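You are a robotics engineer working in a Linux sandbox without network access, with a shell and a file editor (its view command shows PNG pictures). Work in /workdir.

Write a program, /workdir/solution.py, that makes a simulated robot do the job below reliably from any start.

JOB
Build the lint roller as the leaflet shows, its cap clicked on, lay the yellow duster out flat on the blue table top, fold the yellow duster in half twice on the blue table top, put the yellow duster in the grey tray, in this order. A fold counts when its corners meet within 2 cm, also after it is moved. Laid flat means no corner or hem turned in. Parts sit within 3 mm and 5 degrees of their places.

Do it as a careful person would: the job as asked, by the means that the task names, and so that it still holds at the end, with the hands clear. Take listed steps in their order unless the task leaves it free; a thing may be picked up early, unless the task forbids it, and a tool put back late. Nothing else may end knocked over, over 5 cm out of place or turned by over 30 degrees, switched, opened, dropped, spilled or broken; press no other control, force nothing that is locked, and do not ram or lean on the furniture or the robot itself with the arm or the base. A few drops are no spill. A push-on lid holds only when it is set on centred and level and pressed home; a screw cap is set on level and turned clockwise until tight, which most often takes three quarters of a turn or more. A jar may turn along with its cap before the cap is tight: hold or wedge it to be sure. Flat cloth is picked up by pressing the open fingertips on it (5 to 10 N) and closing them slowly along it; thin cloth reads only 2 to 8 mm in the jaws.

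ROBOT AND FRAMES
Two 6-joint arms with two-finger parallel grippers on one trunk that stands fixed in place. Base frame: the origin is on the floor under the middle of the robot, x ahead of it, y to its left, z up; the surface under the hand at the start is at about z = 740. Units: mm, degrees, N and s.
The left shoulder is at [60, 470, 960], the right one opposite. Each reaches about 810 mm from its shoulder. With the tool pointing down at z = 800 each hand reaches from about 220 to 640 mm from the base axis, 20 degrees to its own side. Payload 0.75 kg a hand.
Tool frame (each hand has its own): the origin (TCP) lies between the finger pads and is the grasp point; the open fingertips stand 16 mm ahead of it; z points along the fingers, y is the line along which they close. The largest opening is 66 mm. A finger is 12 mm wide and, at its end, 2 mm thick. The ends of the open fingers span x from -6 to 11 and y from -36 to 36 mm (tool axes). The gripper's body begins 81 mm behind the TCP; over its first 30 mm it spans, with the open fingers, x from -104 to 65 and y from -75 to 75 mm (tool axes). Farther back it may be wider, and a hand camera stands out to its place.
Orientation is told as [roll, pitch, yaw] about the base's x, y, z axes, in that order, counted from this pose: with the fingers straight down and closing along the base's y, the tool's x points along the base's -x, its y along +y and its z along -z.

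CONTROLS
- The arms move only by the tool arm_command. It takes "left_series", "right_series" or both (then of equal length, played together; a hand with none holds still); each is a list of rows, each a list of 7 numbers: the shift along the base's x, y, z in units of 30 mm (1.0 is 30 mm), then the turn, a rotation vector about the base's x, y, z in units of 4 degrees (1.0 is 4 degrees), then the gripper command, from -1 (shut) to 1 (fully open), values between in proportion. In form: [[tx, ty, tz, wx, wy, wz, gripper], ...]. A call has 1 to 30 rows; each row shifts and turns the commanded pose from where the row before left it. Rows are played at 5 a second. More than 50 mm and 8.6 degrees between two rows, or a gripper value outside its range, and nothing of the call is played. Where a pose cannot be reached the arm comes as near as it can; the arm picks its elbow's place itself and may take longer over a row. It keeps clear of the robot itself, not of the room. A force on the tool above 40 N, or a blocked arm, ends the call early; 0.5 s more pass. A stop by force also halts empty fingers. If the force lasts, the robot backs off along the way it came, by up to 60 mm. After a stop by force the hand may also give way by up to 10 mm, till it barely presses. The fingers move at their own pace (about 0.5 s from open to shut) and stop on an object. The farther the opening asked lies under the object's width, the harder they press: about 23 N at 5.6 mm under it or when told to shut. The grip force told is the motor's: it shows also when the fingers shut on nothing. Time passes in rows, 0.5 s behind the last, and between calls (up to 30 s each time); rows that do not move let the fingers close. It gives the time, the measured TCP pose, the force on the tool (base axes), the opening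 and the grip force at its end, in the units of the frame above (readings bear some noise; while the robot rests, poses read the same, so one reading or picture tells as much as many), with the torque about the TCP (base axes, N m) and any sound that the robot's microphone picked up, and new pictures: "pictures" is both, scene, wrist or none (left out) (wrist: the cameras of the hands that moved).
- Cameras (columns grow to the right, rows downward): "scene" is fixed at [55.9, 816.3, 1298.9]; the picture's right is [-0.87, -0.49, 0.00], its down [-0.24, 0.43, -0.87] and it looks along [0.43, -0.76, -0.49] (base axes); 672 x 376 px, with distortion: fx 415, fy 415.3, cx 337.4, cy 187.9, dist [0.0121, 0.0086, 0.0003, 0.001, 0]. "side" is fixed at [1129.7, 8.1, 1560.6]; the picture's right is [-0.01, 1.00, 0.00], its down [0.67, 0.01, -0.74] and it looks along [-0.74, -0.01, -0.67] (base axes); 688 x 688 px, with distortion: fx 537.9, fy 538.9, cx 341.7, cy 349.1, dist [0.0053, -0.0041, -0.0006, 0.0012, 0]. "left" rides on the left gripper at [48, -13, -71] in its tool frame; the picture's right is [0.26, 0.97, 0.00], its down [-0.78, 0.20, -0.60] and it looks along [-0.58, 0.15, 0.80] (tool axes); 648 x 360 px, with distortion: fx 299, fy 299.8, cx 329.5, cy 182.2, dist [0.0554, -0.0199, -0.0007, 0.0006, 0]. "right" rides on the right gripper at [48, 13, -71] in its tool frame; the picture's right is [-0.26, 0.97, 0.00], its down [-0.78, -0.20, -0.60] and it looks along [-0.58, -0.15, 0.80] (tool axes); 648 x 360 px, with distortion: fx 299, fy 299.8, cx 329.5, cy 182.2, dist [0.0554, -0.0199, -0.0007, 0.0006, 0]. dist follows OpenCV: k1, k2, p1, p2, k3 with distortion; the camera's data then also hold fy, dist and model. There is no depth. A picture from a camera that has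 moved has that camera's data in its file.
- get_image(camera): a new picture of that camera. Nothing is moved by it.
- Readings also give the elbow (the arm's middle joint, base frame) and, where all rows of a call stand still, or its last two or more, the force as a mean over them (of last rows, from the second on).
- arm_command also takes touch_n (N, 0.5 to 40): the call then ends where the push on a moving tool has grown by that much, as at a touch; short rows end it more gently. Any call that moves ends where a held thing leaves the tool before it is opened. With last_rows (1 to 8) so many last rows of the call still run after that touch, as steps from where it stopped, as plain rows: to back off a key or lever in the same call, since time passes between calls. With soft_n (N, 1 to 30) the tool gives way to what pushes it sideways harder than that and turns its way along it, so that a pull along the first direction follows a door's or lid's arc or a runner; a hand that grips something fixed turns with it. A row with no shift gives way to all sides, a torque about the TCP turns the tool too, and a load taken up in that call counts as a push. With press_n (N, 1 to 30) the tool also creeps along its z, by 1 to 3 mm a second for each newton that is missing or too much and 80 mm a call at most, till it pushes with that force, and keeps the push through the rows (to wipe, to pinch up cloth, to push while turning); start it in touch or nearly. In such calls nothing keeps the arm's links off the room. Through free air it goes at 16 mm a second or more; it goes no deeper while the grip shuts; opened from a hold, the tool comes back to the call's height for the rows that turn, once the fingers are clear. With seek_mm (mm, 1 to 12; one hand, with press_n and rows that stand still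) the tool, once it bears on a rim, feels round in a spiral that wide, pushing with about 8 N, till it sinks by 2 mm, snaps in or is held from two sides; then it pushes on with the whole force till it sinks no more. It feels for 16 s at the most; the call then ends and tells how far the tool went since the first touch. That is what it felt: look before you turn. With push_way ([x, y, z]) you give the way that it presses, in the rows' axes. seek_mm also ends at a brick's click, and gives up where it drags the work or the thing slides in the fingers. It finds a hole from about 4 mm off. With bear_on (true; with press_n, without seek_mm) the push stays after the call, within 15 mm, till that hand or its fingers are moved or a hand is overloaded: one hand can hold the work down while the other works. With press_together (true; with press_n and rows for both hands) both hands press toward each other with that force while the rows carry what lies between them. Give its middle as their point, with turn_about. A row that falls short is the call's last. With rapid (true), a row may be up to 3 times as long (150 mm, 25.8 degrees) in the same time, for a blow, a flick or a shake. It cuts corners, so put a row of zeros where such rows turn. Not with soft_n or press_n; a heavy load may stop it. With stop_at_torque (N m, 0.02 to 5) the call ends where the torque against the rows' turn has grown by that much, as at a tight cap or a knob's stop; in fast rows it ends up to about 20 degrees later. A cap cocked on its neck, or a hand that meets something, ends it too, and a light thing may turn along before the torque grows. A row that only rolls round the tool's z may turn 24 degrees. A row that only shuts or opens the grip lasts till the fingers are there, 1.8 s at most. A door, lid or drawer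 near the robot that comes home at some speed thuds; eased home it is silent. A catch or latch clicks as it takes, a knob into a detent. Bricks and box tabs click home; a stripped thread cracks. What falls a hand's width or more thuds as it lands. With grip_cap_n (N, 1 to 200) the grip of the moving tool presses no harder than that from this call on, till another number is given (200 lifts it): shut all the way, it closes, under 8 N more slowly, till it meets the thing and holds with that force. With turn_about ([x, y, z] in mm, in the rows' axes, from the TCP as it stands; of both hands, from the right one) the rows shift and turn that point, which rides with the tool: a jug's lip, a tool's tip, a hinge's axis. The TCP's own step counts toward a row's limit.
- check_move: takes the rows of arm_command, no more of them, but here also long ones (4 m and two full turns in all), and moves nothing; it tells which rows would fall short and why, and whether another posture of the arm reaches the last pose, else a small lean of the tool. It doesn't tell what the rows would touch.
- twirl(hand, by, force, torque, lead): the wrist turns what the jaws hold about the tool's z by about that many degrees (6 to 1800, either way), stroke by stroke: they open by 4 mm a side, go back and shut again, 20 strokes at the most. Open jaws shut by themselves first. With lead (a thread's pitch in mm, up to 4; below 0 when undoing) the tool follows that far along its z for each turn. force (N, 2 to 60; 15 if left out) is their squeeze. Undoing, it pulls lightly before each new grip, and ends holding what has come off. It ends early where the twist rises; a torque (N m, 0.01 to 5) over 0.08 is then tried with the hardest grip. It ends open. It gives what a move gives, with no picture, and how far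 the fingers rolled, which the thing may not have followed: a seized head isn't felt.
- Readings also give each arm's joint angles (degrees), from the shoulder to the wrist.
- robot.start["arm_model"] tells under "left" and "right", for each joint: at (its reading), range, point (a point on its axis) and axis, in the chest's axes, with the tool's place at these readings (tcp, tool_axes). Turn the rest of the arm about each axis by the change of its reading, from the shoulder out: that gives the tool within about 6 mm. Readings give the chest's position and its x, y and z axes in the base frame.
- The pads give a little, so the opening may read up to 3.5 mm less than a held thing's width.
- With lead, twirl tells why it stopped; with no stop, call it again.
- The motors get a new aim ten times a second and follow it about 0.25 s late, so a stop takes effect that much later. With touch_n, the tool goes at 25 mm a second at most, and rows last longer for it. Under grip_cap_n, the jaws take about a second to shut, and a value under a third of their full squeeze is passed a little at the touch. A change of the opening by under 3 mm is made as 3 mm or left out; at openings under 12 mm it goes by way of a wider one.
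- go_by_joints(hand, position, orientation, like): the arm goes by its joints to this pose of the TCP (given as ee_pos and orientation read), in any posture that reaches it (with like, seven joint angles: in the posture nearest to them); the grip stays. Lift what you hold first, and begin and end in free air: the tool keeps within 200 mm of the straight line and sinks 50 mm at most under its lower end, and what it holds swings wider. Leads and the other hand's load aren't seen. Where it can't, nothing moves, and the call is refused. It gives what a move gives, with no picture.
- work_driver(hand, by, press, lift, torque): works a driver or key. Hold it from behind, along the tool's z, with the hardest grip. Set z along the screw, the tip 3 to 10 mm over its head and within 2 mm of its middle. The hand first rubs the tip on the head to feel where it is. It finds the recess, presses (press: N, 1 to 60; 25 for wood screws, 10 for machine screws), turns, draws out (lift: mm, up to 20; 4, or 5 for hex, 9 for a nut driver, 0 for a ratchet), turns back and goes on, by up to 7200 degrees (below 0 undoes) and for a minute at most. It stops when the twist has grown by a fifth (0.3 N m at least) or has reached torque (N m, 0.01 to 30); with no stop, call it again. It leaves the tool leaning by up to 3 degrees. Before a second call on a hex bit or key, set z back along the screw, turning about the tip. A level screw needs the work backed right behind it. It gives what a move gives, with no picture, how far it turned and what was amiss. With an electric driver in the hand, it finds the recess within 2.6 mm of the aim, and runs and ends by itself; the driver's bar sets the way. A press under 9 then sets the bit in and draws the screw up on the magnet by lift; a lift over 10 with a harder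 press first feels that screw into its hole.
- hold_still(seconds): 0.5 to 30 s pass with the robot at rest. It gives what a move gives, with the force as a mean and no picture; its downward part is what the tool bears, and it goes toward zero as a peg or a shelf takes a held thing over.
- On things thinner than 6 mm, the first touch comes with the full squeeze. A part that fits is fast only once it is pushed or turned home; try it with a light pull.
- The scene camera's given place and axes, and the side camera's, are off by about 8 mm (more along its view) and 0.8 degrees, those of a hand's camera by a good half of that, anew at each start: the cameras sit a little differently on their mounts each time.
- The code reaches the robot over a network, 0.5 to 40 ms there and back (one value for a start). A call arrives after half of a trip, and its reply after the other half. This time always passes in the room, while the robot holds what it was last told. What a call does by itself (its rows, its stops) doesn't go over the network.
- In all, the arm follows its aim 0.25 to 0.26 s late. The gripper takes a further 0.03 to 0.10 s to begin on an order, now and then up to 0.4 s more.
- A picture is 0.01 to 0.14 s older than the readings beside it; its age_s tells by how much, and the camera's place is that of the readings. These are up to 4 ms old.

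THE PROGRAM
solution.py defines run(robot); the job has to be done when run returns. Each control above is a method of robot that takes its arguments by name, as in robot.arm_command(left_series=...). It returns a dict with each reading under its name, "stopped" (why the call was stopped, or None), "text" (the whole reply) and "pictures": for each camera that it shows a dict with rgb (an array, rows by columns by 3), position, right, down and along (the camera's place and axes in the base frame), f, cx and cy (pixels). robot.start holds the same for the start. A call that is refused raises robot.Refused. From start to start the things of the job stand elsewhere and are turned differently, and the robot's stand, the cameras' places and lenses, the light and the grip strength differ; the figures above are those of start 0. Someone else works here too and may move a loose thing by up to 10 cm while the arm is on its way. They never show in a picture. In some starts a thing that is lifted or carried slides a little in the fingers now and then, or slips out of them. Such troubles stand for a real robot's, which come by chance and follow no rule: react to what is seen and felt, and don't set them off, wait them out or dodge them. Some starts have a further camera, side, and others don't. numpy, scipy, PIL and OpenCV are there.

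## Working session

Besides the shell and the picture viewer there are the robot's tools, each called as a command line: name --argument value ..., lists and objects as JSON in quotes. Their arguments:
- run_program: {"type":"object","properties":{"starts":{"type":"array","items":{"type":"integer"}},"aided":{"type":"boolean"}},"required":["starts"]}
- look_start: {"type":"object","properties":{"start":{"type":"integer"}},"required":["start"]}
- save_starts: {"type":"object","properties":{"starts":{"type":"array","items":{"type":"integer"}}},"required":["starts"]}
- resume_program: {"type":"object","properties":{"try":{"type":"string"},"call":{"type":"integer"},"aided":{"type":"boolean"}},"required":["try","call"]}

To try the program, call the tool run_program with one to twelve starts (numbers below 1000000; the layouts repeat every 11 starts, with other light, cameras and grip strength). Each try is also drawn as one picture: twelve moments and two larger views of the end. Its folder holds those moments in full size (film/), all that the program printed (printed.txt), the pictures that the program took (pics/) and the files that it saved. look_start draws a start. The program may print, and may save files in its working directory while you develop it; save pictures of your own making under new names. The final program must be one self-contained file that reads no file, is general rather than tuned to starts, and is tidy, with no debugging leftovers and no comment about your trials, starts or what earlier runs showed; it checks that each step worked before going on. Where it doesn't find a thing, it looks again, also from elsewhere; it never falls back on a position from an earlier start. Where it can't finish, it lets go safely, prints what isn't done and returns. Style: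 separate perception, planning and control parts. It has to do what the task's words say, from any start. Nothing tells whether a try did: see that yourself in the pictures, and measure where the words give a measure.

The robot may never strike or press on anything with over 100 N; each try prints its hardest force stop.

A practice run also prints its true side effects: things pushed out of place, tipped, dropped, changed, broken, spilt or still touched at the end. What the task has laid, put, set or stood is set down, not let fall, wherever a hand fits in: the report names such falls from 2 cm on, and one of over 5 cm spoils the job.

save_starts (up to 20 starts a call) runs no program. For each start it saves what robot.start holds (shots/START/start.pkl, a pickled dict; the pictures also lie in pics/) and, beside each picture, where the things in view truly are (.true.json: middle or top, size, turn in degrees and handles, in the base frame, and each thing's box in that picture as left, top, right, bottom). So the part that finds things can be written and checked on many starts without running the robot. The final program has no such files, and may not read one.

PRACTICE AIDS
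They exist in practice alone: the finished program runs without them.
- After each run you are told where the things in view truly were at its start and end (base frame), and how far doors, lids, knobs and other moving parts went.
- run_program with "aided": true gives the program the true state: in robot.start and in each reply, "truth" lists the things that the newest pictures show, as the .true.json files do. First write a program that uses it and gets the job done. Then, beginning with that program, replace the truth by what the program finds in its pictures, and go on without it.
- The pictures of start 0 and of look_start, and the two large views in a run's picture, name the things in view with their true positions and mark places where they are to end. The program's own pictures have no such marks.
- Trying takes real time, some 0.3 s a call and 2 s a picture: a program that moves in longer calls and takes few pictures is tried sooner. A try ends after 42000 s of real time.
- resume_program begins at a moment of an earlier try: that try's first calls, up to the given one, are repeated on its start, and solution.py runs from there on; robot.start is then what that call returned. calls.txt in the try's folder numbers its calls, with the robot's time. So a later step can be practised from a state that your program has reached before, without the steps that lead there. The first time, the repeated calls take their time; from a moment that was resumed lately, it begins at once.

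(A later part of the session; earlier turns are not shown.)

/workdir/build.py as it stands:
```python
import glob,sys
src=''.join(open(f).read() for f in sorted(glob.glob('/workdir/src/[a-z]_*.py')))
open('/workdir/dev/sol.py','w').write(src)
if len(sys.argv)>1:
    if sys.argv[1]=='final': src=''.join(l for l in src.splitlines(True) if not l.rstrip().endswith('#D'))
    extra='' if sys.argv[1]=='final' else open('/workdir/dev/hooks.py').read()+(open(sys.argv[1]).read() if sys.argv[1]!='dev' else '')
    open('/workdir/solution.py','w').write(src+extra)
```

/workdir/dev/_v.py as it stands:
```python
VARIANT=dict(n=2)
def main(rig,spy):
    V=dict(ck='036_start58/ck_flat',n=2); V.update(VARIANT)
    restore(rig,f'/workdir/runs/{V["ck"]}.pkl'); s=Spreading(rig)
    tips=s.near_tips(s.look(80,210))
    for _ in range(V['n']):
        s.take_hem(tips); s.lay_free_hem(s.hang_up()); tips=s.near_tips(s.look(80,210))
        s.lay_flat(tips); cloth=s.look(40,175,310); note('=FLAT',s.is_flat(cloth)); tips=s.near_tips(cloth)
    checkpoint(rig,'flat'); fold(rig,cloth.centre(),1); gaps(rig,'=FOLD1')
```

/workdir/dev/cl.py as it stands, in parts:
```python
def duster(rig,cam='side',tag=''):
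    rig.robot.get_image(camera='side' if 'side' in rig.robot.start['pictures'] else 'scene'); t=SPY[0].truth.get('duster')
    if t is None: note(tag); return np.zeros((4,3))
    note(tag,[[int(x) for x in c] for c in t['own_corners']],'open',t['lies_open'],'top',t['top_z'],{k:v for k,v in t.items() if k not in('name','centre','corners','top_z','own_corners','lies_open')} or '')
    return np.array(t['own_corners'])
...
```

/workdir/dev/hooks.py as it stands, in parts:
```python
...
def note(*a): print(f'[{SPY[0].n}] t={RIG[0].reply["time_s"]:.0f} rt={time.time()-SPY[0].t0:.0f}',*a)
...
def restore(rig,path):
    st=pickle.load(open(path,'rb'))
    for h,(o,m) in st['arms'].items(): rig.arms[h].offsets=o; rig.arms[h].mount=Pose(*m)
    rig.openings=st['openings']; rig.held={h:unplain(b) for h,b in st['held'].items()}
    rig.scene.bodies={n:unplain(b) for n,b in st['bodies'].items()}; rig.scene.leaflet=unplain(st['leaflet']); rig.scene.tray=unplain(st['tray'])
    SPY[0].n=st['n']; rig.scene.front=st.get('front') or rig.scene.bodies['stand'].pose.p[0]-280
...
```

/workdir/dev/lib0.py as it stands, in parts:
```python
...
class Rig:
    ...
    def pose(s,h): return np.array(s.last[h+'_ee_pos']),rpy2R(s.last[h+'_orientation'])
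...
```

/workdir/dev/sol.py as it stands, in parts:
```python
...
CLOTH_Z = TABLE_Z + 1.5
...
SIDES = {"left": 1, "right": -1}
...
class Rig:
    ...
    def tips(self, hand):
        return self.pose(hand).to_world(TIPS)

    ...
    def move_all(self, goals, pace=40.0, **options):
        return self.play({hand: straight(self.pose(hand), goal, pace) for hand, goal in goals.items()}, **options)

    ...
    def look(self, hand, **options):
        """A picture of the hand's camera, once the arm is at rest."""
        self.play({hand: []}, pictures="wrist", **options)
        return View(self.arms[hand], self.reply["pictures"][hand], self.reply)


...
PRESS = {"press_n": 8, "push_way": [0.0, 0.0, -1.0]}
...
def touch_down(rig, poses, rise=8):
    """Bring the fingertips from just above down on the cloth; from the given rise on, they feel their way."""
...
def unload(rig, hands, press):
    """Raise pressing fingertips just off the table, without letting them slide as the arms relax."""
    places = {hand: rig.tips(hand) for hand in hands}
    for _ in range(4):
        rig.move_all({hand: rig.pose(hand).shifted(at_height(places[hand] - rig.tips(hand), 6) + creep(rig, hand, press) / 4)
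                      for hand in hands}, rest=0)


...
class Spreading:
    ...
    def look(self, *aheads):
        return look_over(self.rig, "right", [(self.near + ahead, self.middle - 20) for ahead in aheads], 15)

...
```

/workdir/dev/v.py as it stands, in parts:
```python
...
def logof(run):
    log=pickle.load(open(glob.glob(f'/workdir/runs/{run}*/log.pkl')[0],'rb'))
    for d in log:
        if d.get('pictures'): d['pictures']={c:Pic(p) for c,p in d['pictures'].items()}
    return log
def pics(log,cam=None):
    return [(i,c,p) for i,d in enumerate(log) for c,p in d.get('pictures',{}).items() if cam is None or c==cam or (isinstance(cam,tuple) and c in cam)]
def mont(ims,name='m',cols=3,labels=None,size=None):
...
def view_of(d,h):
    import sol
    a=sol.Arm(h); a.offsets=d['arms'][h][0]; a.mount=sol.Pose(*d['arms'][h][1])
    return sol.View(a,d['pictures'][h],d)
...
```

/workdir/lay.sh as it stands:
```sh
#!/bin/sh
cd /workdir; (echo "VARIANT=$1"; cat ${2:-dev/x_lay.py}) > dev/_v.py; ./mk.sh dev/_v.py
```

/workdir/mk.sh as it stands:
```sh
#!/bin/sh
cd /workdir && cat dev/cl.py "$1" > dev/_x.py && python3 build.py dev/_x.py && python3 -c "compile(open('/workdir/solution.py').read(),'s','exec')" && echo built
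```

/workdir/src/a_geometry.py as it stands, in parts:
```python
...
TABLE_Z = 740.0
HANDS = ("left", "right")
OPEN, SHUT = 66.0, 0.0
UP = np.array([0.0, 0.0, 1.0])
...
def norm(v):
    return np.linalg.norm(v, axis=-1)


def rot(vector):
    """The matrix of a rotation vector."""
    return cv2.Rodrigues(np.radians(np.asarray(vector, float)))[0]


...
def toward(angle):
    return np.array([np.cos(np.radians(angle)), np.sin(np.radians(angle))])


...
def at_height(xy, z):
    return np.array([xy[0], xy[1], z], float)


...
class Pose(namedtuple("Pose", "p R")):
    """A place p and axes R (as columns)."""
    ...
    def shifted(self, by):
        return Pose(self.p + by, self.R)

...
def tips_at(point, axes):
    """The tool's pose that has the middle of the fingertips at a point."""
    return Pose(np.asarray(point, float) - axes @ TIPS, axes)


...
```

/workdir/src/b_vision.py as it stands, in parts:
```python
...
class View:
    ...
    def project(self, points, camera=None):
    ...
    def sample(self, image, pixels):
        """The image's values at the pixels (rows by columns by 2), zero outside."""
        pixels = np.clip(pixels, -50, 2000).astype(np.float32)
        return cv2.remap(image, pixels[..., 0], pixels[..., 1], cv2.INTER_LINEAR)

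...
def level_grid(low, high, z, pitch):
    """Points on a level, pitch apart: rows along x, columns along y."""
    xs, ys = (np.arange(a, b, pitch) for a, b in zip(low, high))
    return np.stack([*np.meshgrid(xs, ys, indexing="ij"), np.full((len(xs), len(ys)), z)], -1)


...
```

```bash
cd /workdir; cat dev/v.py; cat > dev/tagpics.py <<'E'
import sys,glob,re; sys.path.insert(0,'/workdir/dev')
from v import *
# usage: runglob tagregex cols [lo hi per run] [cams]
pat,key,cols=sys.argv[1],sys.argv[2],int(sys.argv[3]); sl=eval('np.s_['+(sys.argv[4] if len(sys.argv)>4 else ':')+']'); cams=(sys.argv[5] if len(sys.argv)>5 else 'left,right').split(',')
ims=[];lab=[]
for d in sorted(glob.glob(f'/workdir/runs/{pat}')):
    log=logof(d.split('/')[-1]); got=[]
    for k in cams:
        got+=[(log[i]['n'],c,p) for i,c,p in pics(log,k) if re.search(key,log[i]['tag'])]
    for n,c,p in sorted(got,key=lambda g:g[0])[sl]:
        im=np.asarray(p['rgb']); im=(255*(im[::-1,::-1]/255.)**0.7).astype(np.uint8) if c in('left','right') else im[150:450,80:620] if c=='side' else im
        ims.append(im); lab.append(f'{d.split("start")[1]}:{n}{c[0]}')
w=1620//cols; mont(ims,cols=cols,labels=lab,size=(w,w*5//9)); print(lab)
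E
python3 dev/tagpics.py '107_start[67][45]' see_far 3 '-6:'
```

```text
import pickle,cv2,numpy as np,glob,sys
class Pic(dict):
    def __getitem__(s,k):
        v=dict.__getitem__(s,k)
        return cv2.imdecode(v,1) if k=='rgb' and np.ndim(v)<3 else v
def logof(run):
    log=pickle.load(open(glob.glob(f'/workdir/runs/{run}*/log.pkl')[0],'rb'))
    for d in log:
        if d.get('pictures'): d['pictures']={c:Pic(p) for c,p in d['pictures'].items()}
    return log
def pics(log,cam=None):
    return [(i,c,p) for i,d in enumerate(log) for c,p in d.get('pictures',{}).items() if cam is None or c==cam or (isinstance(cam,tuple) and c in cam)]
def mont(ims,name='m',cols=3,labels=None,size=None):
    ims=[np.ascontiguousarray(i).copy() for i in ims]
    if size is None: size=(ims[0].shape[1],ims[0].shape[0])
    ims=[cv2.resize(i,size,interpolation=cv2.INTER_AREA if i.shape[1]>size[0] else cv2.INTER_CUBIC) for i in ims]
    ims=[np.dstack([i]*3) if i.ndim==2 else i for i in ims]
    if labels is not None:
        for i,l in zip(ims,labels): cv2.putText(i,str(l),(5,20),0,0.6,(255,0,0),2)
    while len(ims)%cols: ims.append(np.zeros_like(ims[0]))
    m=np.vstack([np.hstack(ims[i:i+cols]) for i in range(0,len(ims),cols)])
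    cv2.imwrite(f'/workdir/view/{name}.png',m[...,::-1])
def view_of(d,h):
    import sol
    a=sol.Arm(h); a.offsets=d['arms'][h][0]; a.mount=sol.Pose(*d['arms'][h][1])
    return sol.View(a,d['pictures'][h],d)
def draw(v,bodies,scale=3,crop=None,others=(),flats=False):
    import sol
    im=cv2.resize(v.rgb,None,fx=scale,fy=scale,interpolation=cv2.INTER_CUBIC)
    im=(255*(im/255.)**0.7).astype(np.uint8)
    for b,c in zip(bodies,[(255,0,0),(0,255,0),(0,0,255),(255,255,0),(255,0,255)]):
        p,_=sol.outline(v,b,others,flats)
        for u in v.project(b.pose.to_world(p)): cv2.circle(im,tuple(int(x) for x in (u+.5)*scale),1,c,-1)
    im=im[::-1,::-1]
    if crop: im=im[crop[1]*scale:crop[3]*scale,crop[0]*scale:crop[2]*scale]
    return im
def ck(path):
    import sol
    st=pickle.load(open('/workdir/runs/'+path,'rb'))
    f=lambda x:(sol.Body(x[1],sol.Pose(*x[2])) if x[0]=='B' else sol.Pose(*x[1])) if isinstance(x,tuple) else x
    st['held']={h:f(b) for h,b in st['held'].items()}; st['bodies']={h:f(b) for h,b in st['bodies'].items()}; st['leaflet']=f(st['leaflet']); st['tray']=f(st['tray'])
    return st
np.set_printoptions(suppress=True,linewidth=200,precision=1)
def scatter(x,y,c,xr,yr,size=(760,170),step=None):
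    im=np.full((size[1],size[0],3),255,np.uint8)
    f=lambda a,b:(int((a-xr[0])/(xr[1]-xr[0])*size[0]),int((yr[1]-b)/(yr[1]-yr[0])*size[1]))
    if step:
        for g in np.arange(np.ceil(yr[0]/step)*step,yr[1],step): cv2.line(im,f(xr[0],g),f(xr[1],g),(215,215,215)); cv2.putText(im,f'{g:.1f}',f(xr[0],g),0,.35,(0,0,0))
    for a,b,k in zip(x,y,c): cv2.circle(im,f(a,b),2,{'r':(255,0,0),'b':(0,0,255),'k':(0,0,0),'g':(0,160,0)}[k],-1)
    im[0]=0; im[:,0]=0
    return im
def film(runs,cams=('side',),after=32,cols=4,size=(380,320),crop=(130,250,510,570),sel=None):
    ims=[];lab=[]
    for r in runs:
        log=logof(r); P=[(log[i]['n'],c,p) for i,c,p in pics(log,cams) if log[i]['n']>after]
        if sel is not None: P=[P[k] for k in sel if -len(P)<=k<len(P)]
        for n,c,p in P:
            im=np.asarray(p['rgb'])
            if c=='side': im=im[crop[1]:crop[3],crop[0]:crop[2]]
            elif c!='scene': im=im[::-1,::-1]
            ims.append(cv2.resize(im,size,interpolation=cv2.INTER_AREA)); lab.append(f'{r.split("start")[-1]}:{n}{c[0]}')
        while len(runs)>1 and len(ims)%cols: ims.append(np.zeros_like(ims[0])); lab.append('')
    mont(ims,cols=cols,labels=lab)
def sils(run,cols=5,size=(300,300),sel=None):
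    fs=sorted(glob.glob(f'/workdir/runs/{run}/sil_*.png'),key=lambda f:int(f.split('sil_')[1].split('_')[0]))
    if sel is not None: fs=[f for f in fs if sel(int(f.split('sil_')[1].split('_')[0]),f)]
    return [cv2.resize(cv2.imread(f)[...,::-1],size,interpolation=cv2.INTER_AREA) for f in fs],[run.split('start')[-1]+':'+f.split('sil_')[1][:-4] for f in fs]
def side(run,ns=None,size=(300,300),after=33):
    log=logof(run); P=[(log[i]['n'],p) for i,c,p in pics(log,'side') if (log[i]['n'] in ns if ns else log[i]['n']>after)]
    return [cv2.resize(np.asarray(p['rgb'])[80:560,100:580],size,interpolation=cv2.INTER_AREA) for n,p in P],[f'{run.split("start")[-1]}:{n}' for n,p in P]
def cat(*parts,cols=5,name='m'): mont(sum((p[0] for p in parts),[]),name,cols,sum((p[1] for p in parts),[]))
def wrist(run,ns=None,size=(300,230),tag=None,crop=(150,40,490,300)):
    log=logof(run); P=[(log[i]['n'],c,p) for i,c,p in pics(log,('left','right')) if (log[i]['n'] in ns if ns else tag in log[i]['tag'])]
    return [cv2.resize(np.asarray(p['rgb'])[::-1,::-1][crop[1]:crop[3],crop[0]:crop[2]],size,interpolation=cv2.INTER_AREA) for n,c,p in P],[f'{run.split("start")[-1]}:{n}{c[0]}' for n,c,p in P]
import re
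def sil_at(run,pat,size=(300,300),kind='over'):
    ns=[(int(re.match(r'\[(\d+)',l).group(1)),l) for l in open(f'/workdir/runs/{run}/out.txt') if re.search(pat,l) and l[0]=='[']
    fs={int(f.split('sil_')[1].split('_')[0]):f for f in glob.glob(f'/workdir/runs/{run}/sil_*.png')}
    ims=[];lab=[]
    for n,l in ns:
        k=max(x for x in fs if x<=n); ims.append(cv2.resize(cv2.imread(fs[k])[...,::-1],size,interpolation=cv2.INTER_AREA)); lab.append(f'{run.split("start")[-1]}:{n} '+' '.join(l.split()[-2:])[:9]*('hem' in pat))
    return ims,lab
['64:771l', '64:772r', '64:774l', '64:775r', '64:777l', '64:778r', '74:972l', '74:973r', '74:975l', '74:976r', '74:978l', '74:979r', '75:999l', '75:1000r', '75:1002l', '75:1003r', '75:1005l', '75:1006r']
```

View /workdir/view/m.png

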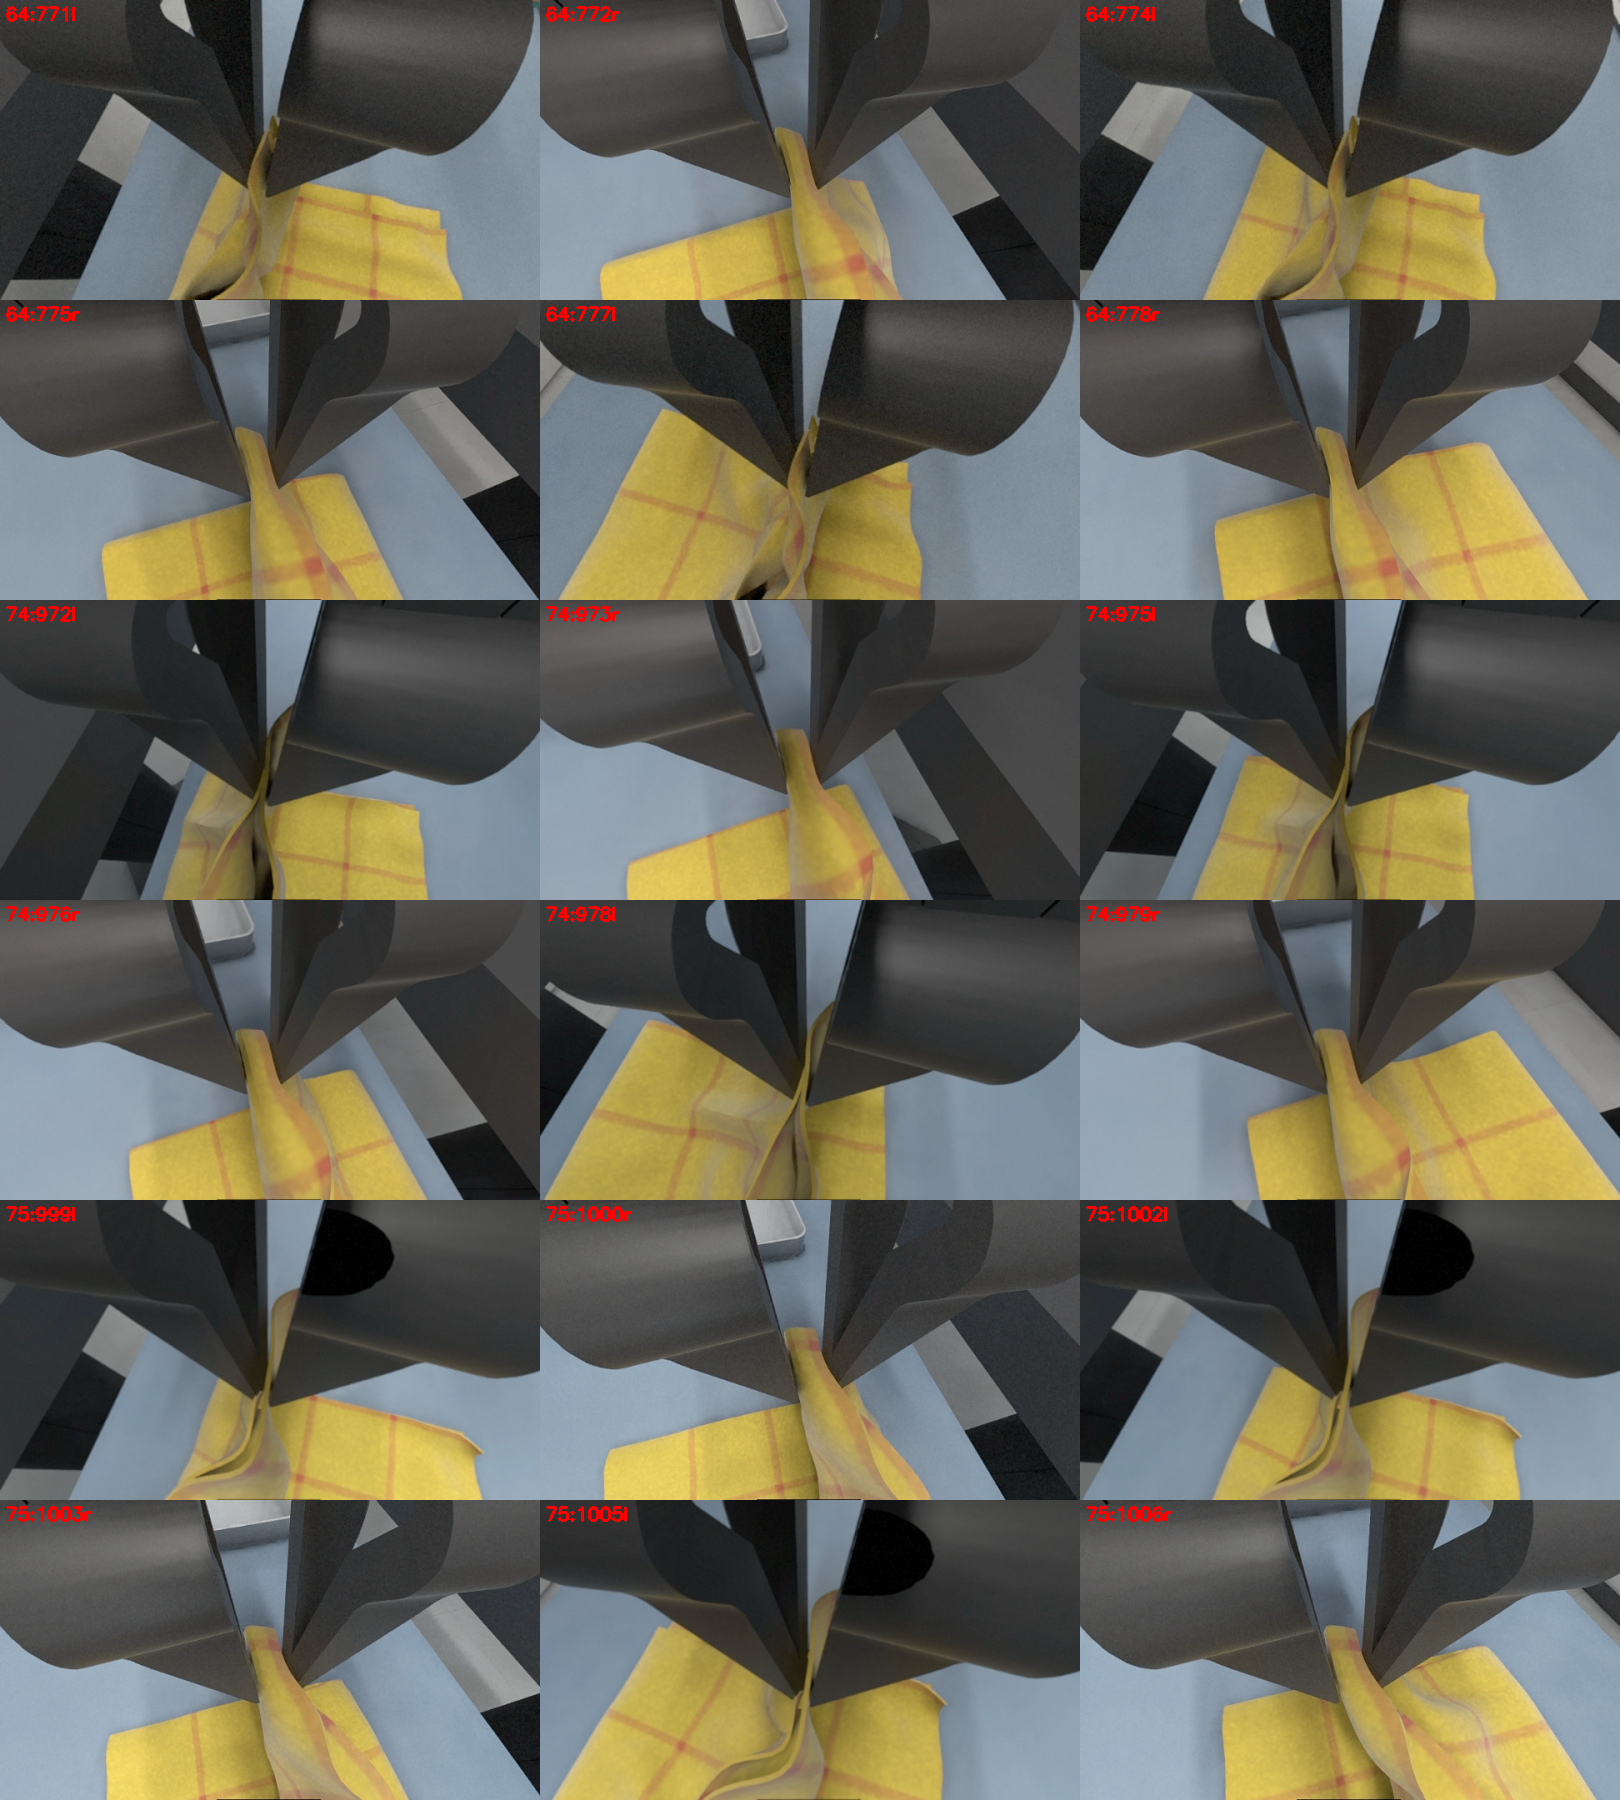

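```bash
cd /workdir; sed -n 1,135p src/b_vision.py; python3 build.py; cat > dev/t60.py <<'E'
import sys; sys.path.insert(0,'/workdir/dev')
from v import *
import sol; from sol import *
sol.note=lambda *a:None; sol.LAST=[0]
ims=[];lab=[]
for s in (64,72,73,74,75,70):
    log=logof(f'107_start{s}'); T=None; got=[]
    for d in log:
        for t in d.get('truth',[]):
            if t['name']=='yellow duster': T=t
        if 'see_far' in d['tag']: got.append((d,T))
    for d,T in got[-8:-2]:
        h=list(d['pictures'])[0]; v=view_of(d,h); c=np.array(T['own_corners']); c=c[np.argsort(c[:,0])[2:]]
        m=c.mean(0)[:2]-[0,175*(h=='right')]
        g=level_grid(m-[130,100],m+[70,100],CLOTH_Z+2,0.75); px=v.project(g)
        im=v.sample(v.smooth,px)*(0.45+0.55*v.sample(v.free.astype(np.float32),px)[...,None]); im=np.ascontiguousarray(im.astype(np.uint8))
        for p in c: cv2.circle(im,tuple(int(u) for u in ((p[:2]-g[0,0,:2])/0.75)[::-1]),4,(255,0,0),1)
        ims.append(im[::-1,::-1]); lab.append(f'{s}:{d["n"]}{h[0]}')
mont(ims,cols=6,labels=lab)
E
python3 dev/t60.py
```

```text
# ======================================================================================
# Perception: pictures, outlines and calibration
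# ======================================================================================

def soft(value, low, high):
    """A ramp from 0 at low to 1 at high."""
    return np.clip((value - low) / (high - low), 0, 1).astype(np.float32)


def crispness(image):
    """How strong the edges come out in a picture for its sharpness and brightness; 1 is usual."""
    grey, near = image.mean(2), np.ones((7, 7), np.uint8)
    slope = np.hypot(*np.gradient(grey))
    contrast = cv2.morphologyEx(grey, cv2.MORPH_GRADIENT, near)
    on_edges = (contrast > 35) & (slope >= 0.9 * cv2.dilate(slope, near))
    if on_edges.sum() < 50:
        return 1.0
    return float(np.clip(np.median(slope[on_edges] / contrast[on_edges]) * np.median(grey[grey > 75]) / 58, 0.55, 1.0))


class View:
    """A picture of a hand's camera, with the arm's readings at that moment."""

    def __init__(self, arm, picture, reply):
        self.arm = arm
        self.q, self.told = arm.reading(reply)
        self.opening = reply[arm.hand + "_grip_width"]
        self.play = np.zeros(6)
        self.rgb = np.asarray(picture["rgb"])
        self.smooth = cv2.GaussianBlur(self.rgb.astype(np.float32), (0, 0), 0.6)
        self.matrix = np.array([[picture["f"], 0, picture["cx"]],
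                                [0, picture.get("fy", picture["f"]), picture["cy"]], [0, 0, 1.0]])
        self.distortion = np.array(picture.get("dist", np.zeros(5)), float)
        self.crispness = crispness(self.smooth)
        self.refresh()

    def refresh(self):
        """Take the arm's newest calibration over."""
        self.tool = self.arm.corrected(self.q, self.told, self.play)
        self.camera = self.tool @ self.arm.mount
        self.free = np.zeros(self.rgb.shape[:2], bool)
        self.free[4:-3, 3:-3] = True
        self.mask_fingers(self.tool, self.opening)

    def mask(self, blocks):
        """Leave out the pixels that convex blocks cover."""
        mask = np.zeros(self.free.shape, np.uint8)
        for block in blocks:
            ahead = block[self.camera.to_local(block)[:, 2] > 5]
            if len(ahead) >= 3:
                corners = np.clip(self.project(ahead), -4e3, 4e3)
                cv2.fillConvexPoly(mask, cv2.convexHull(corners.astype(np.int32)), 1)
        self.free &= cv2.dilate(mask, np.ones((7, 7), np.uint8)) == 0

    def mask_fingers(self, tool, opening):
        self.mask([tool.to_world(block) for block in finger_blocks(opening)])

    def project(self, points, camera=None):
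        local = (camera or self.camera).to_local(points)
        depth = np.maximum(local[..., 2], 1e-2)
        x, y = local[..., 0] / depth, local[..., 1] / depth
        k1, k2, p1, p2, k3 = self.distortion
        r2 = np.minimum(x * x + y * y, 1.8)
        gain = 1 + r2 * (k1 + r2 * (k2 + r2 * k3))
        xy = np.clip(x * y, -1, 1)
        u = x * gain + 2 * p1 * xy + p2 * (r2 + 2 * np.minimum(x * x, 2))
        v = y * gain + 2 * p2 * xy + p1 * (r2 + 2 * np.minimum(y * y, 2))
        return np.stack([u, v], -1) * np.diag(self.matrix)[:2] + self.matrix[:2, 2]

    def rays(self, pixels):
        flat = cv2.undistortPoints(np.asarray(pixels, float).reshape(-1, 1, 2), self.matrix, self.distortion)
        return unit(np.column_stack([flat.reshape(-1, 2), np.ones(len(flat))]) @ self.camera.R.T)

    def on_level(self, pixels, z):
        """Where the pixels' rays meet the level z."""
        rays = self.rays(pixels)
        return self.camera.p + rays * ((z - self.camera.p[2]) / np.minimum(rays[:, 2], -0.05))[:, None]

    def sample(self, image, pixels):
        """The image's values at the pixels (rows by columns by 2), zero outside."""
        pixels = np.clip(pixels, -50, 2000).astype(np.float32)
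        return cv2.remap(image, pixels[..., 0], pixels[..., 1], cv2.INTER_LINEAR)

    def shows(self, pixels):
        column, row = np.clip(np.round(pixels), 0, np.array(self.free.shape[::-1]) - 1).astype(int).T
        return self.free[row, column].T

    @property
    def colours(self):
        """How well each pixel fits each of the colours of the job, from 0 to 1."""
        if not hasattr(self, "_colours"):
            red, green, blue = np.moveaxis(np.log(self.smooth + 8), 2, 0)
            light, cool = (red + green + blue) / 3, blue - red
            table = self.free & (cool > 0.15) & (blue > green + 0.05) & (light > 3.9)
            if table.sum() > 2000:
                light, cool = light - np.median(light[table]), cool - np.median(cool[table])
            else:
                light, cool = light - 4.85, cool - 0.4
            plain = soft(np.abs(red - green), 0.3, 0.2) * soft(np.abs(blue - green), 0.4, 0.25)
            self._colours = {
                "table": soft(cool, -0.28, -0.16) * soft(blue - green, 0.0, 0.06) * soft(light, -0.95, -0.7),
                "dark": soft(light, -0.24, -0.48),
                "grey": plain * soft(cool, -0.08, -0.2) * soft(light, -0.5, -0.25),
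                "white": plain * soft(cool, -0.15, -0.28) * soft(light, -0.05, 0.2),
                "teal": soft(green - red, 0.35, 0.55) * soft(blue - green, 0.2, 0.08),
                "orange": soft(red - green, 0.22, 0.34) * soft(green - blue, 0.2, 0.35) * soft(light, -1.1, -0.7),
                "yellow": soft(red + green - 2 * blue, 0.35, 0.85) * soft(light, -2.0, -1.6),
                "lit": soft(light, -0.75, -0.55),
            }
        return self._colours

    def edges(self, pixels, normals, reach, plain):
        """The best edge along each normal: its pixel, and its strength from 0 to 1.

        Where plain is set, the surface behind the normal is even, so the first edge from there counts most.
        """
        steps = np.arange(-reach - 1, reach + 1.01, 0.5)
        line = pixels[:, None] + steps[None, :, None] * normals[:, None]
        along = (normals[:, ::-1] * [-1, 1])[:, None]
        profile = sum(self.sample(self.smooth, line + k * along) for k in (-1, 0, 1)) / 3
        slope = norm(profile[:, 2:] - profile[:, :-2])
        before, here, after = slope[:, :-2], slope[:, 1:-1], slope[:, 2:]
        merit = np.sqrt(here) * (here >= before) * (here >= after) * np.exp(-0.78 * (steps[2:-2] / reach) ** 2)
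        passed = np.maximum.accumulate(np.pad(slope, ((0, 0), (4, 0)))[:, :merit.shape[1]], 1)
        best = np.arange(len(pixels)), (merit / (1 + plain[:, None] * (passed / 15) ** 2)).argmax(1)
        a, b, c = before[best], here[best], after[best]
        offset = steps[2:-2][best[1]] + 0.5 * np.clip(0.5 * (a - c) / np.minimum(a - 2 * b + c, -1e-6), -1, 1)
        return pixels + offset[:, None] * normals, soft(b / self.crispness, 4, 16) * (merit[best] > 0)


# Model points (in the frame of their owner) and the edges that were found for them.
Match = namedtuple("Match", "points pixels normals weights")
```

View /workdir/view/m.png

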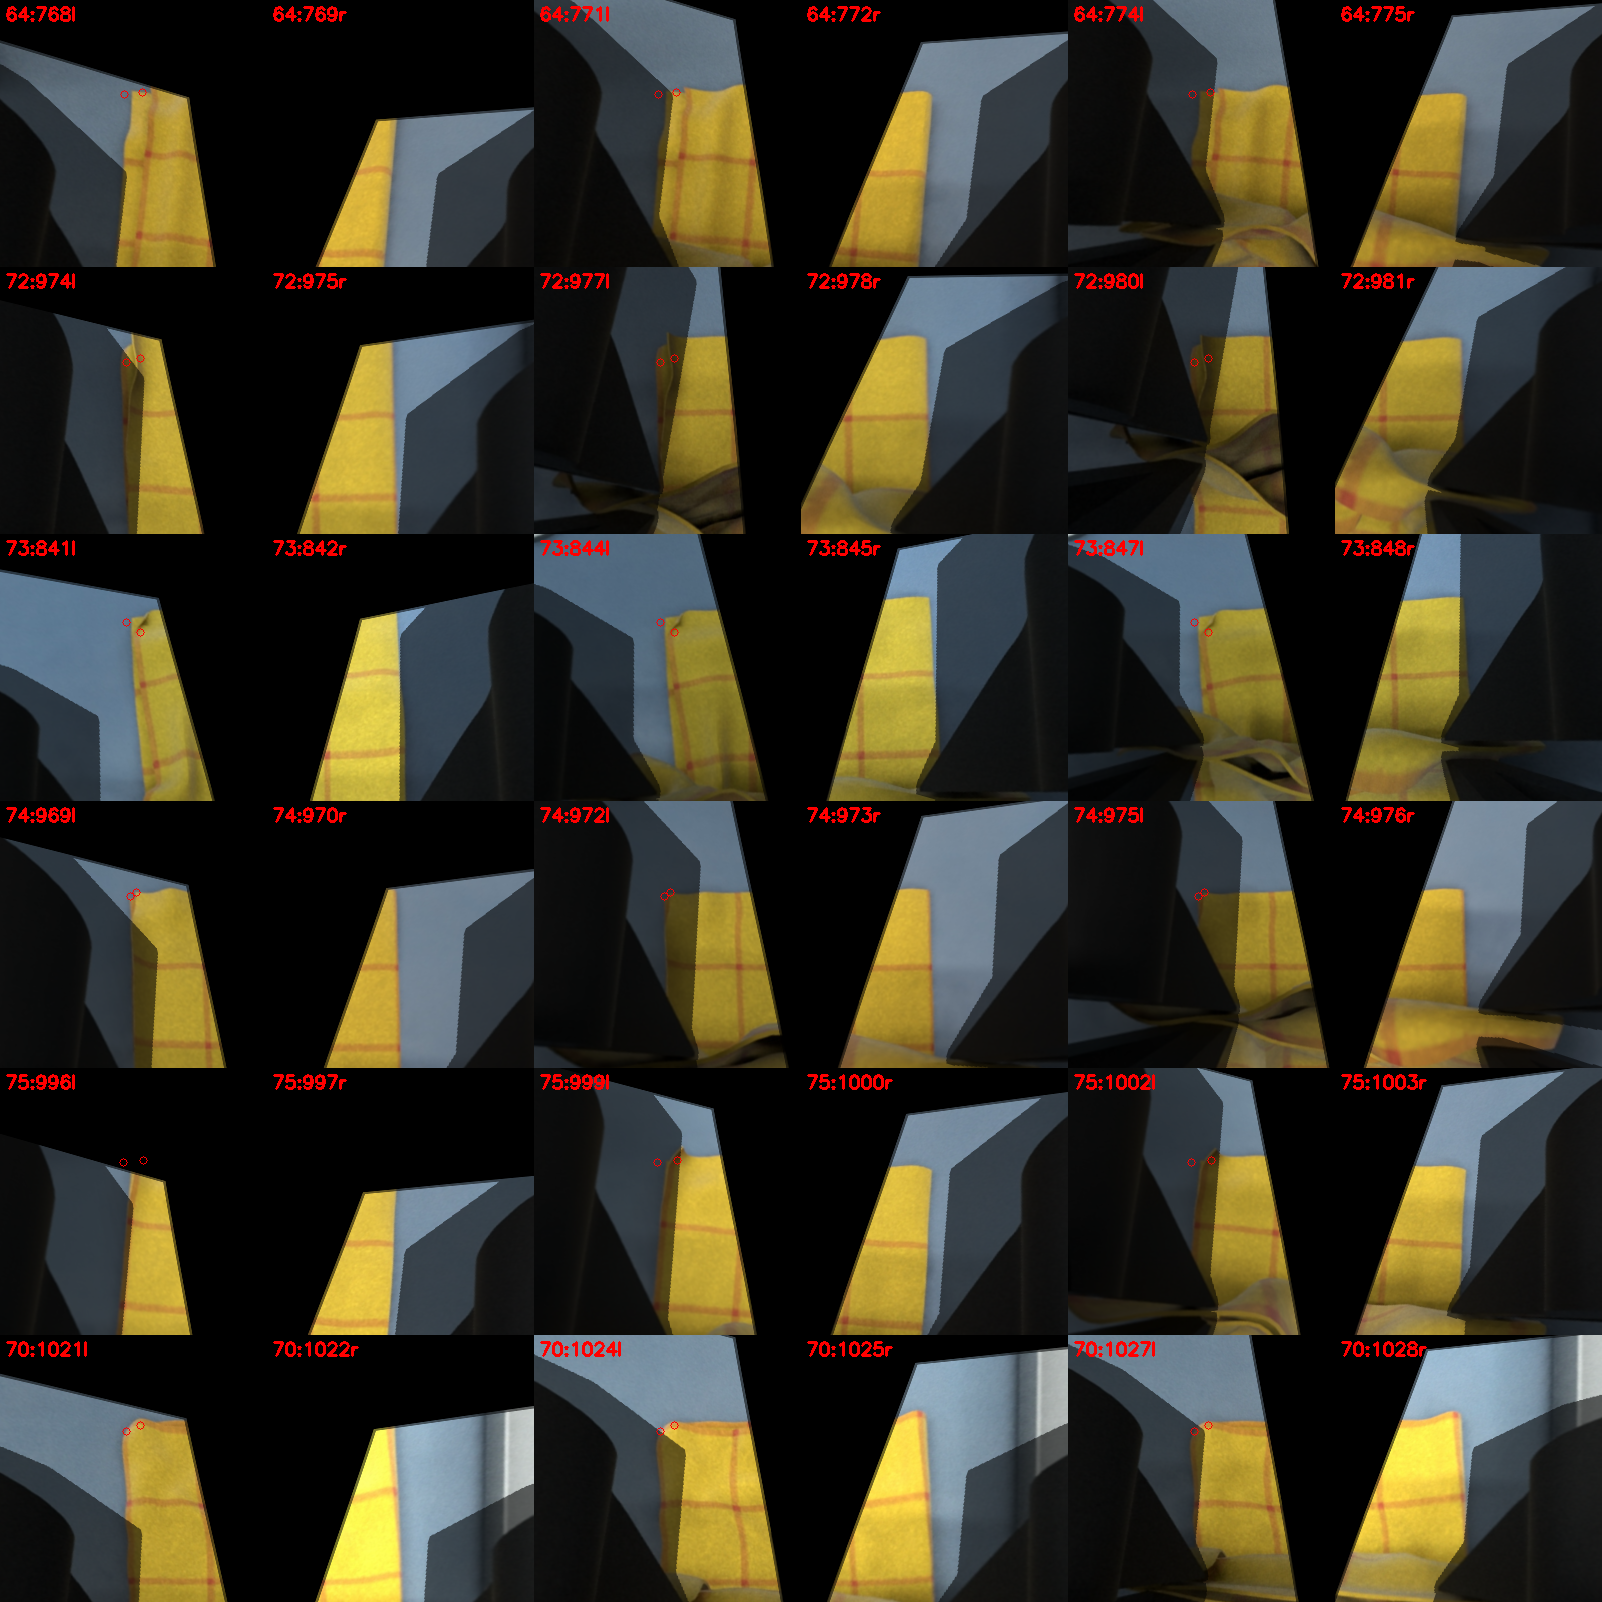

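```bash
cd /workdir; cat > dev/x_r1.py <<'E'
def main(rig,spy):
    V=dict(ck=None,n=None,open=46,back=10,stroke=50,roll=3,side=(3,8),way=0,mode='iron'); V.update(VARIANT)
    restore(rig,f'/workdir/runs/{V["ck"]}.pkl'); spy.n=V['n']; way=toward(V['way']); W=at_height(way,0); across=at_height(toward(V['way']+90),0)
    starts={h:Pose(rig.tips(h),rig.pose(h).R) for h in HANDS}
    def rel(tag):
        c=duster(rig,tag='')
        note('  >>',tag,{h:[(p-at_height(starts[h].p,740)).round().astype(int).tolist() for p in c if norm(p[:2]-starts[h].p[:2])<90] for h in HANDS},[(rig.tips(h)-at_height(starts[h].p,740)).round() for h in HANDS])
    rel('landed')
    rig.move_all({h:rig.pose(h).shifted(V['open']/2*W) for h in HANDS},3,rest=0,opening=V['open'],gradually=True)
    [rig.look(h) for h in HANDS]; rel('opened')
    rig.move_all({h:rig.pose(h).shifted(40*UP-4*W) for h in HANDS},8,rest=0); rel('lifted')
    tilt=rot(-V['roll']*across)
    poses={h:tips_at(at_height(starts[h].p,TABLE_Z+3)-V['back']*W+SIDES[h]*s*across,tilt@starts[h].R) for h,s in zip(HANDS,V['side'])}
    rig.move_all({h:p.shifted(45*UP) for h,p in poses.items()},opening=SHUT,rest=3)
    [rig.look(h) for h in HANDS]
    touch_down(rig,poses); [rig.look(h,**PRESS) for h in HANDS]; rel('pinned')
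    rig.move_all({h:rig.pose(h).shifted(V['stroke']/2*W) for h in HANDS},2,rest=0,opening=V['stroke'],gradually=True,**PRESS)
    [rig.look(h,**PRESS) for h in HANDS]; rel('ironed')
    unload(rig,HANDS,PRESS); rig.move_all({h:rig.pose(h).shifted(30*UP) for h in HANDS},10,rest=0)
    [rig.look(h) for h in HANDS]; rel('end')
E
./lay.sh "dict(ck='107_start73/ck_upright1',n=738)" dev/x_r1.py; sed -n '737,740p' runs/107_start73/calls.txt | cut -c1-150
```

```text
built
737 993.5 s arm_command
738 993.5 s get_image
739 995.1 s arm_command
740 995.8 s arm_command
```

resume_program --try "107_start73" --call 738 --aided true

```text
start 73: the program ran to its end; ended at 1020 s after 30 calls; force stops 0; side effects: none; picture: runs/108_start73/film.png
truly, at the start (base frame, mm): roller drum middle [394.0, 209.0, 784.0], turned 146.0 degrees; bearing ring middle [357.0, 27.0, 746.0], turned -159.0 degrees; fresh lint roll middle [316.0, 329.0, 790.0], turned -138.0 degrees; roller cover middle [491.0, 236.0, 802.0], turned -123.0 degrees; roller end cap middle [293.0, 104.0, 749.0], turned -70.0 degrees; yellow duster middle [516.0, -216.0, 761.0], its own corners [[553.0, -104.0, 762.0], [509.0, -210.0, 741.0], [432.0, -316.0, 741.0], [584.0, -200.0, 750.0]], 18% lying open; blue table top top [560.0, -145.0, 740.0], turned -90.0 degrees; tray top [390.0, -490.0, 744.0], turned -90.0 degrees; lint roller handle middle [490.0, 125.0, 849.0], turned -90.0 degrees; leaflet middle [684.0, 126.0, 873.0], turned -88.0 degrees
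truly, at the end (base frame, mm): roller cover middle [489.0, 125.0, 903.0], turned -97.0 degrees; yellow duster middle [399.0, -157.0, 743.0], its own corners [[501.0, 2.0, 741.0], [472.0, -330.0, 752.0], [475.0, -330.0, 742.0], [479.0, 20.0, 741.0]], 50% lying open; blue table top top [560.0, -145.0, 740.0], turned -90.0 degrees; tray top [390.0, -490.0, 744.0], turned -90.0 degrees; lint roller handle middle [490.0, 125.0, 849.0], turned -89.0 degrees; grey tray middle [390.0, -490.0, 755.0], turned -90.0 degrees; leaflet middle [684.0, 126.0, 873.0], turned -88.0 degrees
```

```bash
cd /workdir; grep -aE '>>|Error|stop' runs/108*/out.txt | sed 's/array//g' | cut -c1-250; python3 dev/tagpics.py '108*' main 4
```

```text
[739] t=994 rt=1   >> landed {'left': [[-5, 10, 10], [21, 30, 1]], 'right': [[-1, -4, 9], [21, -11, 4]]} [([ 0.,  0., 11.]), ([0., 0., 9.])]
[743] t=997 rt=13   >> opened {'left': [[23, 15, 8], [29, 27, 1]], 'right': [[14, -5, 11], [26, -9, 4]]} [([27.,  3., 10.]), ([21., -6.,  5.])]
[745] t=999 rt=18   >> lifted {'left': [[46, 12, 1], [27, 29, 1]], 'right': [[14, -5, 12], [26, -10, 2]]} [([22.,  5., 39.]), ([16., -6., 42.])]
[756] t=1010 rt=42   >> pinned {'left': [[46, 10, 1], [28, 26, 1]], 'right': [[15, -4, 12], [27, -9, 3]]} [([-9.,  2.,  5.]), ([-11.,  -9.,   3.])]
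[760] t=1014 rt=63   >> ironed {'left': [[49, 7, 1], [28, 24, 1]], 'right': [[23, -8, 12], [27, -8, 3]]} [([17., -2., 10.]), ([16., -7.,  5.])]
[768] t=1020 rt=76   >> end {'left': [[50, 8, 1], [28, 26, 1]], 'right': [[23, -10, 12], [26, -10, 2]]} [([17., -3., 40.]), ([18., -4., 50.])]
['73:741l', '73:742r', '73:747l', '73:748r', '73:754l', '73:755r', '73:758l', '73:759r', '73:766l', '73:767r']
```

View /workdir/view/m.png

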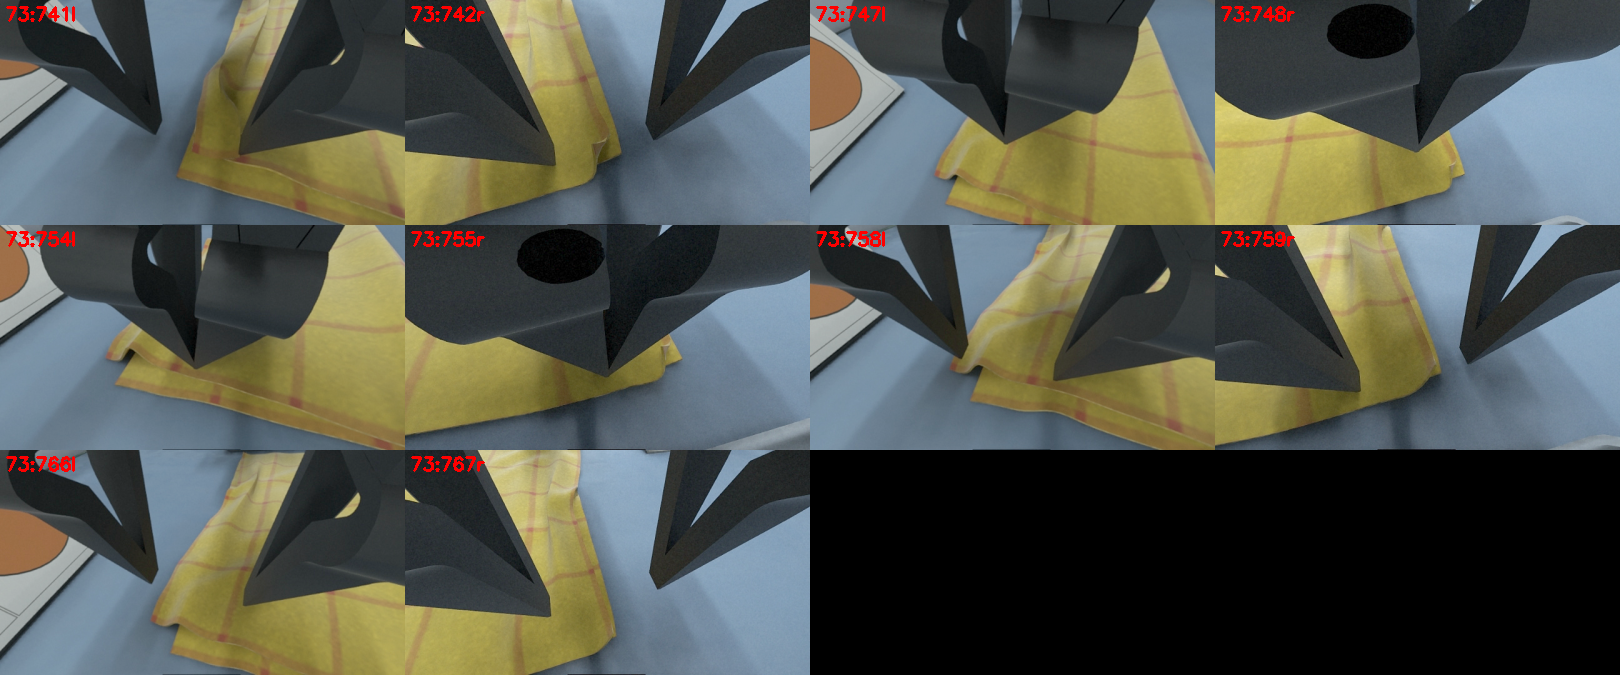

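```bash
cd /workdir; cat > dev/x_r2.py <<'E'
def main(rig,spy):
    V=dict(ck=None,n=None,way=0,steps=[],hands=['left']); V.update(VARIANT)
    restore(rig,f'/workdir/runs/{V["ck"]}.pkl'); spy.n=V['n']; way=toward(V['way']); W=at_height(way,0); across=at_height(toward(V['way']+90),0)
    starts={h:Pose(rig.tips(h),rig.pose(h).R) for h in HANDS}
    def rel(tag):
        c=duster(rig,tag='')
        note('  >>',tag,{h:[(p-at_height(starts[h].p,740)).round().astype(int).tolist() for p in c if norm(p[:2]-starts[h].p[:2])<90] for h in HANDS},[(rig.tips(h)-at_height(starts[h].p,740)).round() for h in HANDS])
    rel('landed'); [rig.look(h) for h in V['hands']]
    for x,y,z,o in V['steps']:
        rig.move_all({h:tips_at(at_height(starts[h].p,740+z)+x*W+SIDES[h]*y*across,starts[h].R) for h in HANDS},3,rest=0,opening=o,gradually=True)
        [rig.look(h) for h in V['hands']]; rel((x,y,z,o))
E
./lay.sh "dict(ck='107_start73/ck_upright1',n=738,steps=[(7,0,11,14),(14,0,11,28),(23,0,11,46),(22,0,17,46),(21,0,23,46),(20,0,30,46),(19,0,45,46),(19,0,60,46)])" dev/x_r2.py
```

```text
built
```

resume_program --try "107_start73" --call 738 --aided true

```text
start 73: the program ran to its end; ended at 1011 s after 26 calls; force stops 0; side effects: none; picture: runs/109_start73/film.png
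truly, at the start (base frame, mm): roller drum middle [394.0, 209.0, 784.0], turned 146.0 degrees; bearing ring middle [357.0, 27.0, 746.0], turned -159.0 degrees; fresh lint roll middle [316.0, 329.0, 790.0], turned -138.0 degrees; roller cover middle [491.0, 236.0, 802.0], turned -123.0 degrees; roller end cap middle [293.0, 104.0, 749.0], turned -70.0 degrees; yellow duster middle [516.0, -216.0, 761.0], its own corners [[553.0, -104.0, 762.0], [509.0, -210.0, 741.0], [432.0, -316.0, 741.0], [584.0, -200.0, 750.0]], 18% lying open; blue table top top [560.0, -145.0, 740.0], turned -90.0 degrees; tray top [390.0, -490.0, 744.0], turned -90.0 degrees; lint roller handle middle [490.0, 125.0, 849.0], turned -90.0 degrees; leaflet middle [684.0, 126.0, 873.0], turned -88.0 degrees
truly, at the end (base frame, mm): roller cover middle [489.0, 125.0, 903.0], turned -97.0 degrees; yellow duster middle [397.0, -155.0, 743.0], its own corners [[498.0, 6.0, 741.0], [461.0, -323.0, 752.0], [473.0, -329.0, 743.0], [474.0, 26.0, 741.0]], 49% lying open; blue table top top [560.0, -145.0, 740.0], turned -90.0 degrees; tray top [390.0, -490.0, 744.0], turned -90.0 degrees; lint roller handle middle [490.0, 125.0, 849.0], turned -89.0 degrees; grey tray middle [390.0, -490.0, 755.0], turned -90.0 degrees; leaflet middle [684.0, 126.0, 873.0], turned -88.0 degrees
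```

```bash
cd /workdir; grep -aE '>>|Error|stop' runs/109*/out.txt | sed 's/array//g' | cut -c1-250; python3 dev/tagpics.py '109*' main 3
```

```text
[739] t=994 rt=1   >> landed {'left': [[-5, 10, 10], [21, 30, 1]], 'right': [[-1, -4, 9], [21, -11, 4]]} [([ 0.,  0., 11.]), ([0., 0., 9.])]
[743] t=996 rt=13   >> (7, 0, 11, 14) {'left': [[12, 19, 18], [26, 29, 1]], 'right': [[-1, -3, 15], [23, -10, 4]]} [([10.,  3.,  9.]), ([ 5., -5.,  8.])]
[746] t=998 rt=21   >> (14, 0, 11, 28) {'left': [[21, 16, 11], [26, 29, 1]], 'right': [[12, -3, 12], [24, -9, 3]]} [([15.,  1., 11.]), ([14., -1., 10.])]
[749] t=1000 rt=26   >> (23, 0, 11, 46) {'left': [[47, 11, 1], [25, 30, 1]], 'right': [[12, -3, 12], [24, -9, 3]]} [([22., -1., 10.]), ([23.,  1., 11.])]
[752] t=1002 rt=32   >> (22, 0, 17, 46) {'left': [[47, 11, 1], [24, 31, 1]], 'right': [[12, -3, 12], [24, -9, 3]]} [([21.,  2.,  9.]), ([20., -2., 12.])]
[755] t=1004 rt=37   >> (21, 0, 23, 46) {'left': [[47, 12, 1], [23, 32, 1]], 'right': [[12, -3, 12], [24, -9, 3]]} [([22.,  0., 22.]), ([22.,  1., 24.])]
[758] t=1006 rt=39   >> (20, 0, 30, 46) {'left': [[47, 12, 1], [23, 32, 1]], 'right': [[12, -3, 12], [24, -9, 3]]} [([19.,  1., 30.]), ([19., -0., 29.])]
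[761] t=1009 rt=42   >> (19, 0, 45, 46) {'left': [[47, 12, 1], [23, 32, 1]], 'right': [[12, -3, 12], [24, -9, 3]]} [([22., -4., 49.]), ([20.,  1., 45.])]
[764] t=1011 rt=44   >> (19, 0, 60, 46) {'left': [[47, 12, 1], [23, 32, 1]], 'right': [[12, -3, 12], [24, -9, 3]]} [([18.,  3., 55.]), ([21.,  0., 61.])]
['73:740l', '73:742l', '73:745l', '73:748l', '73:751l', '73:754l', '73:757l', '73:760l', '73:763l']
```

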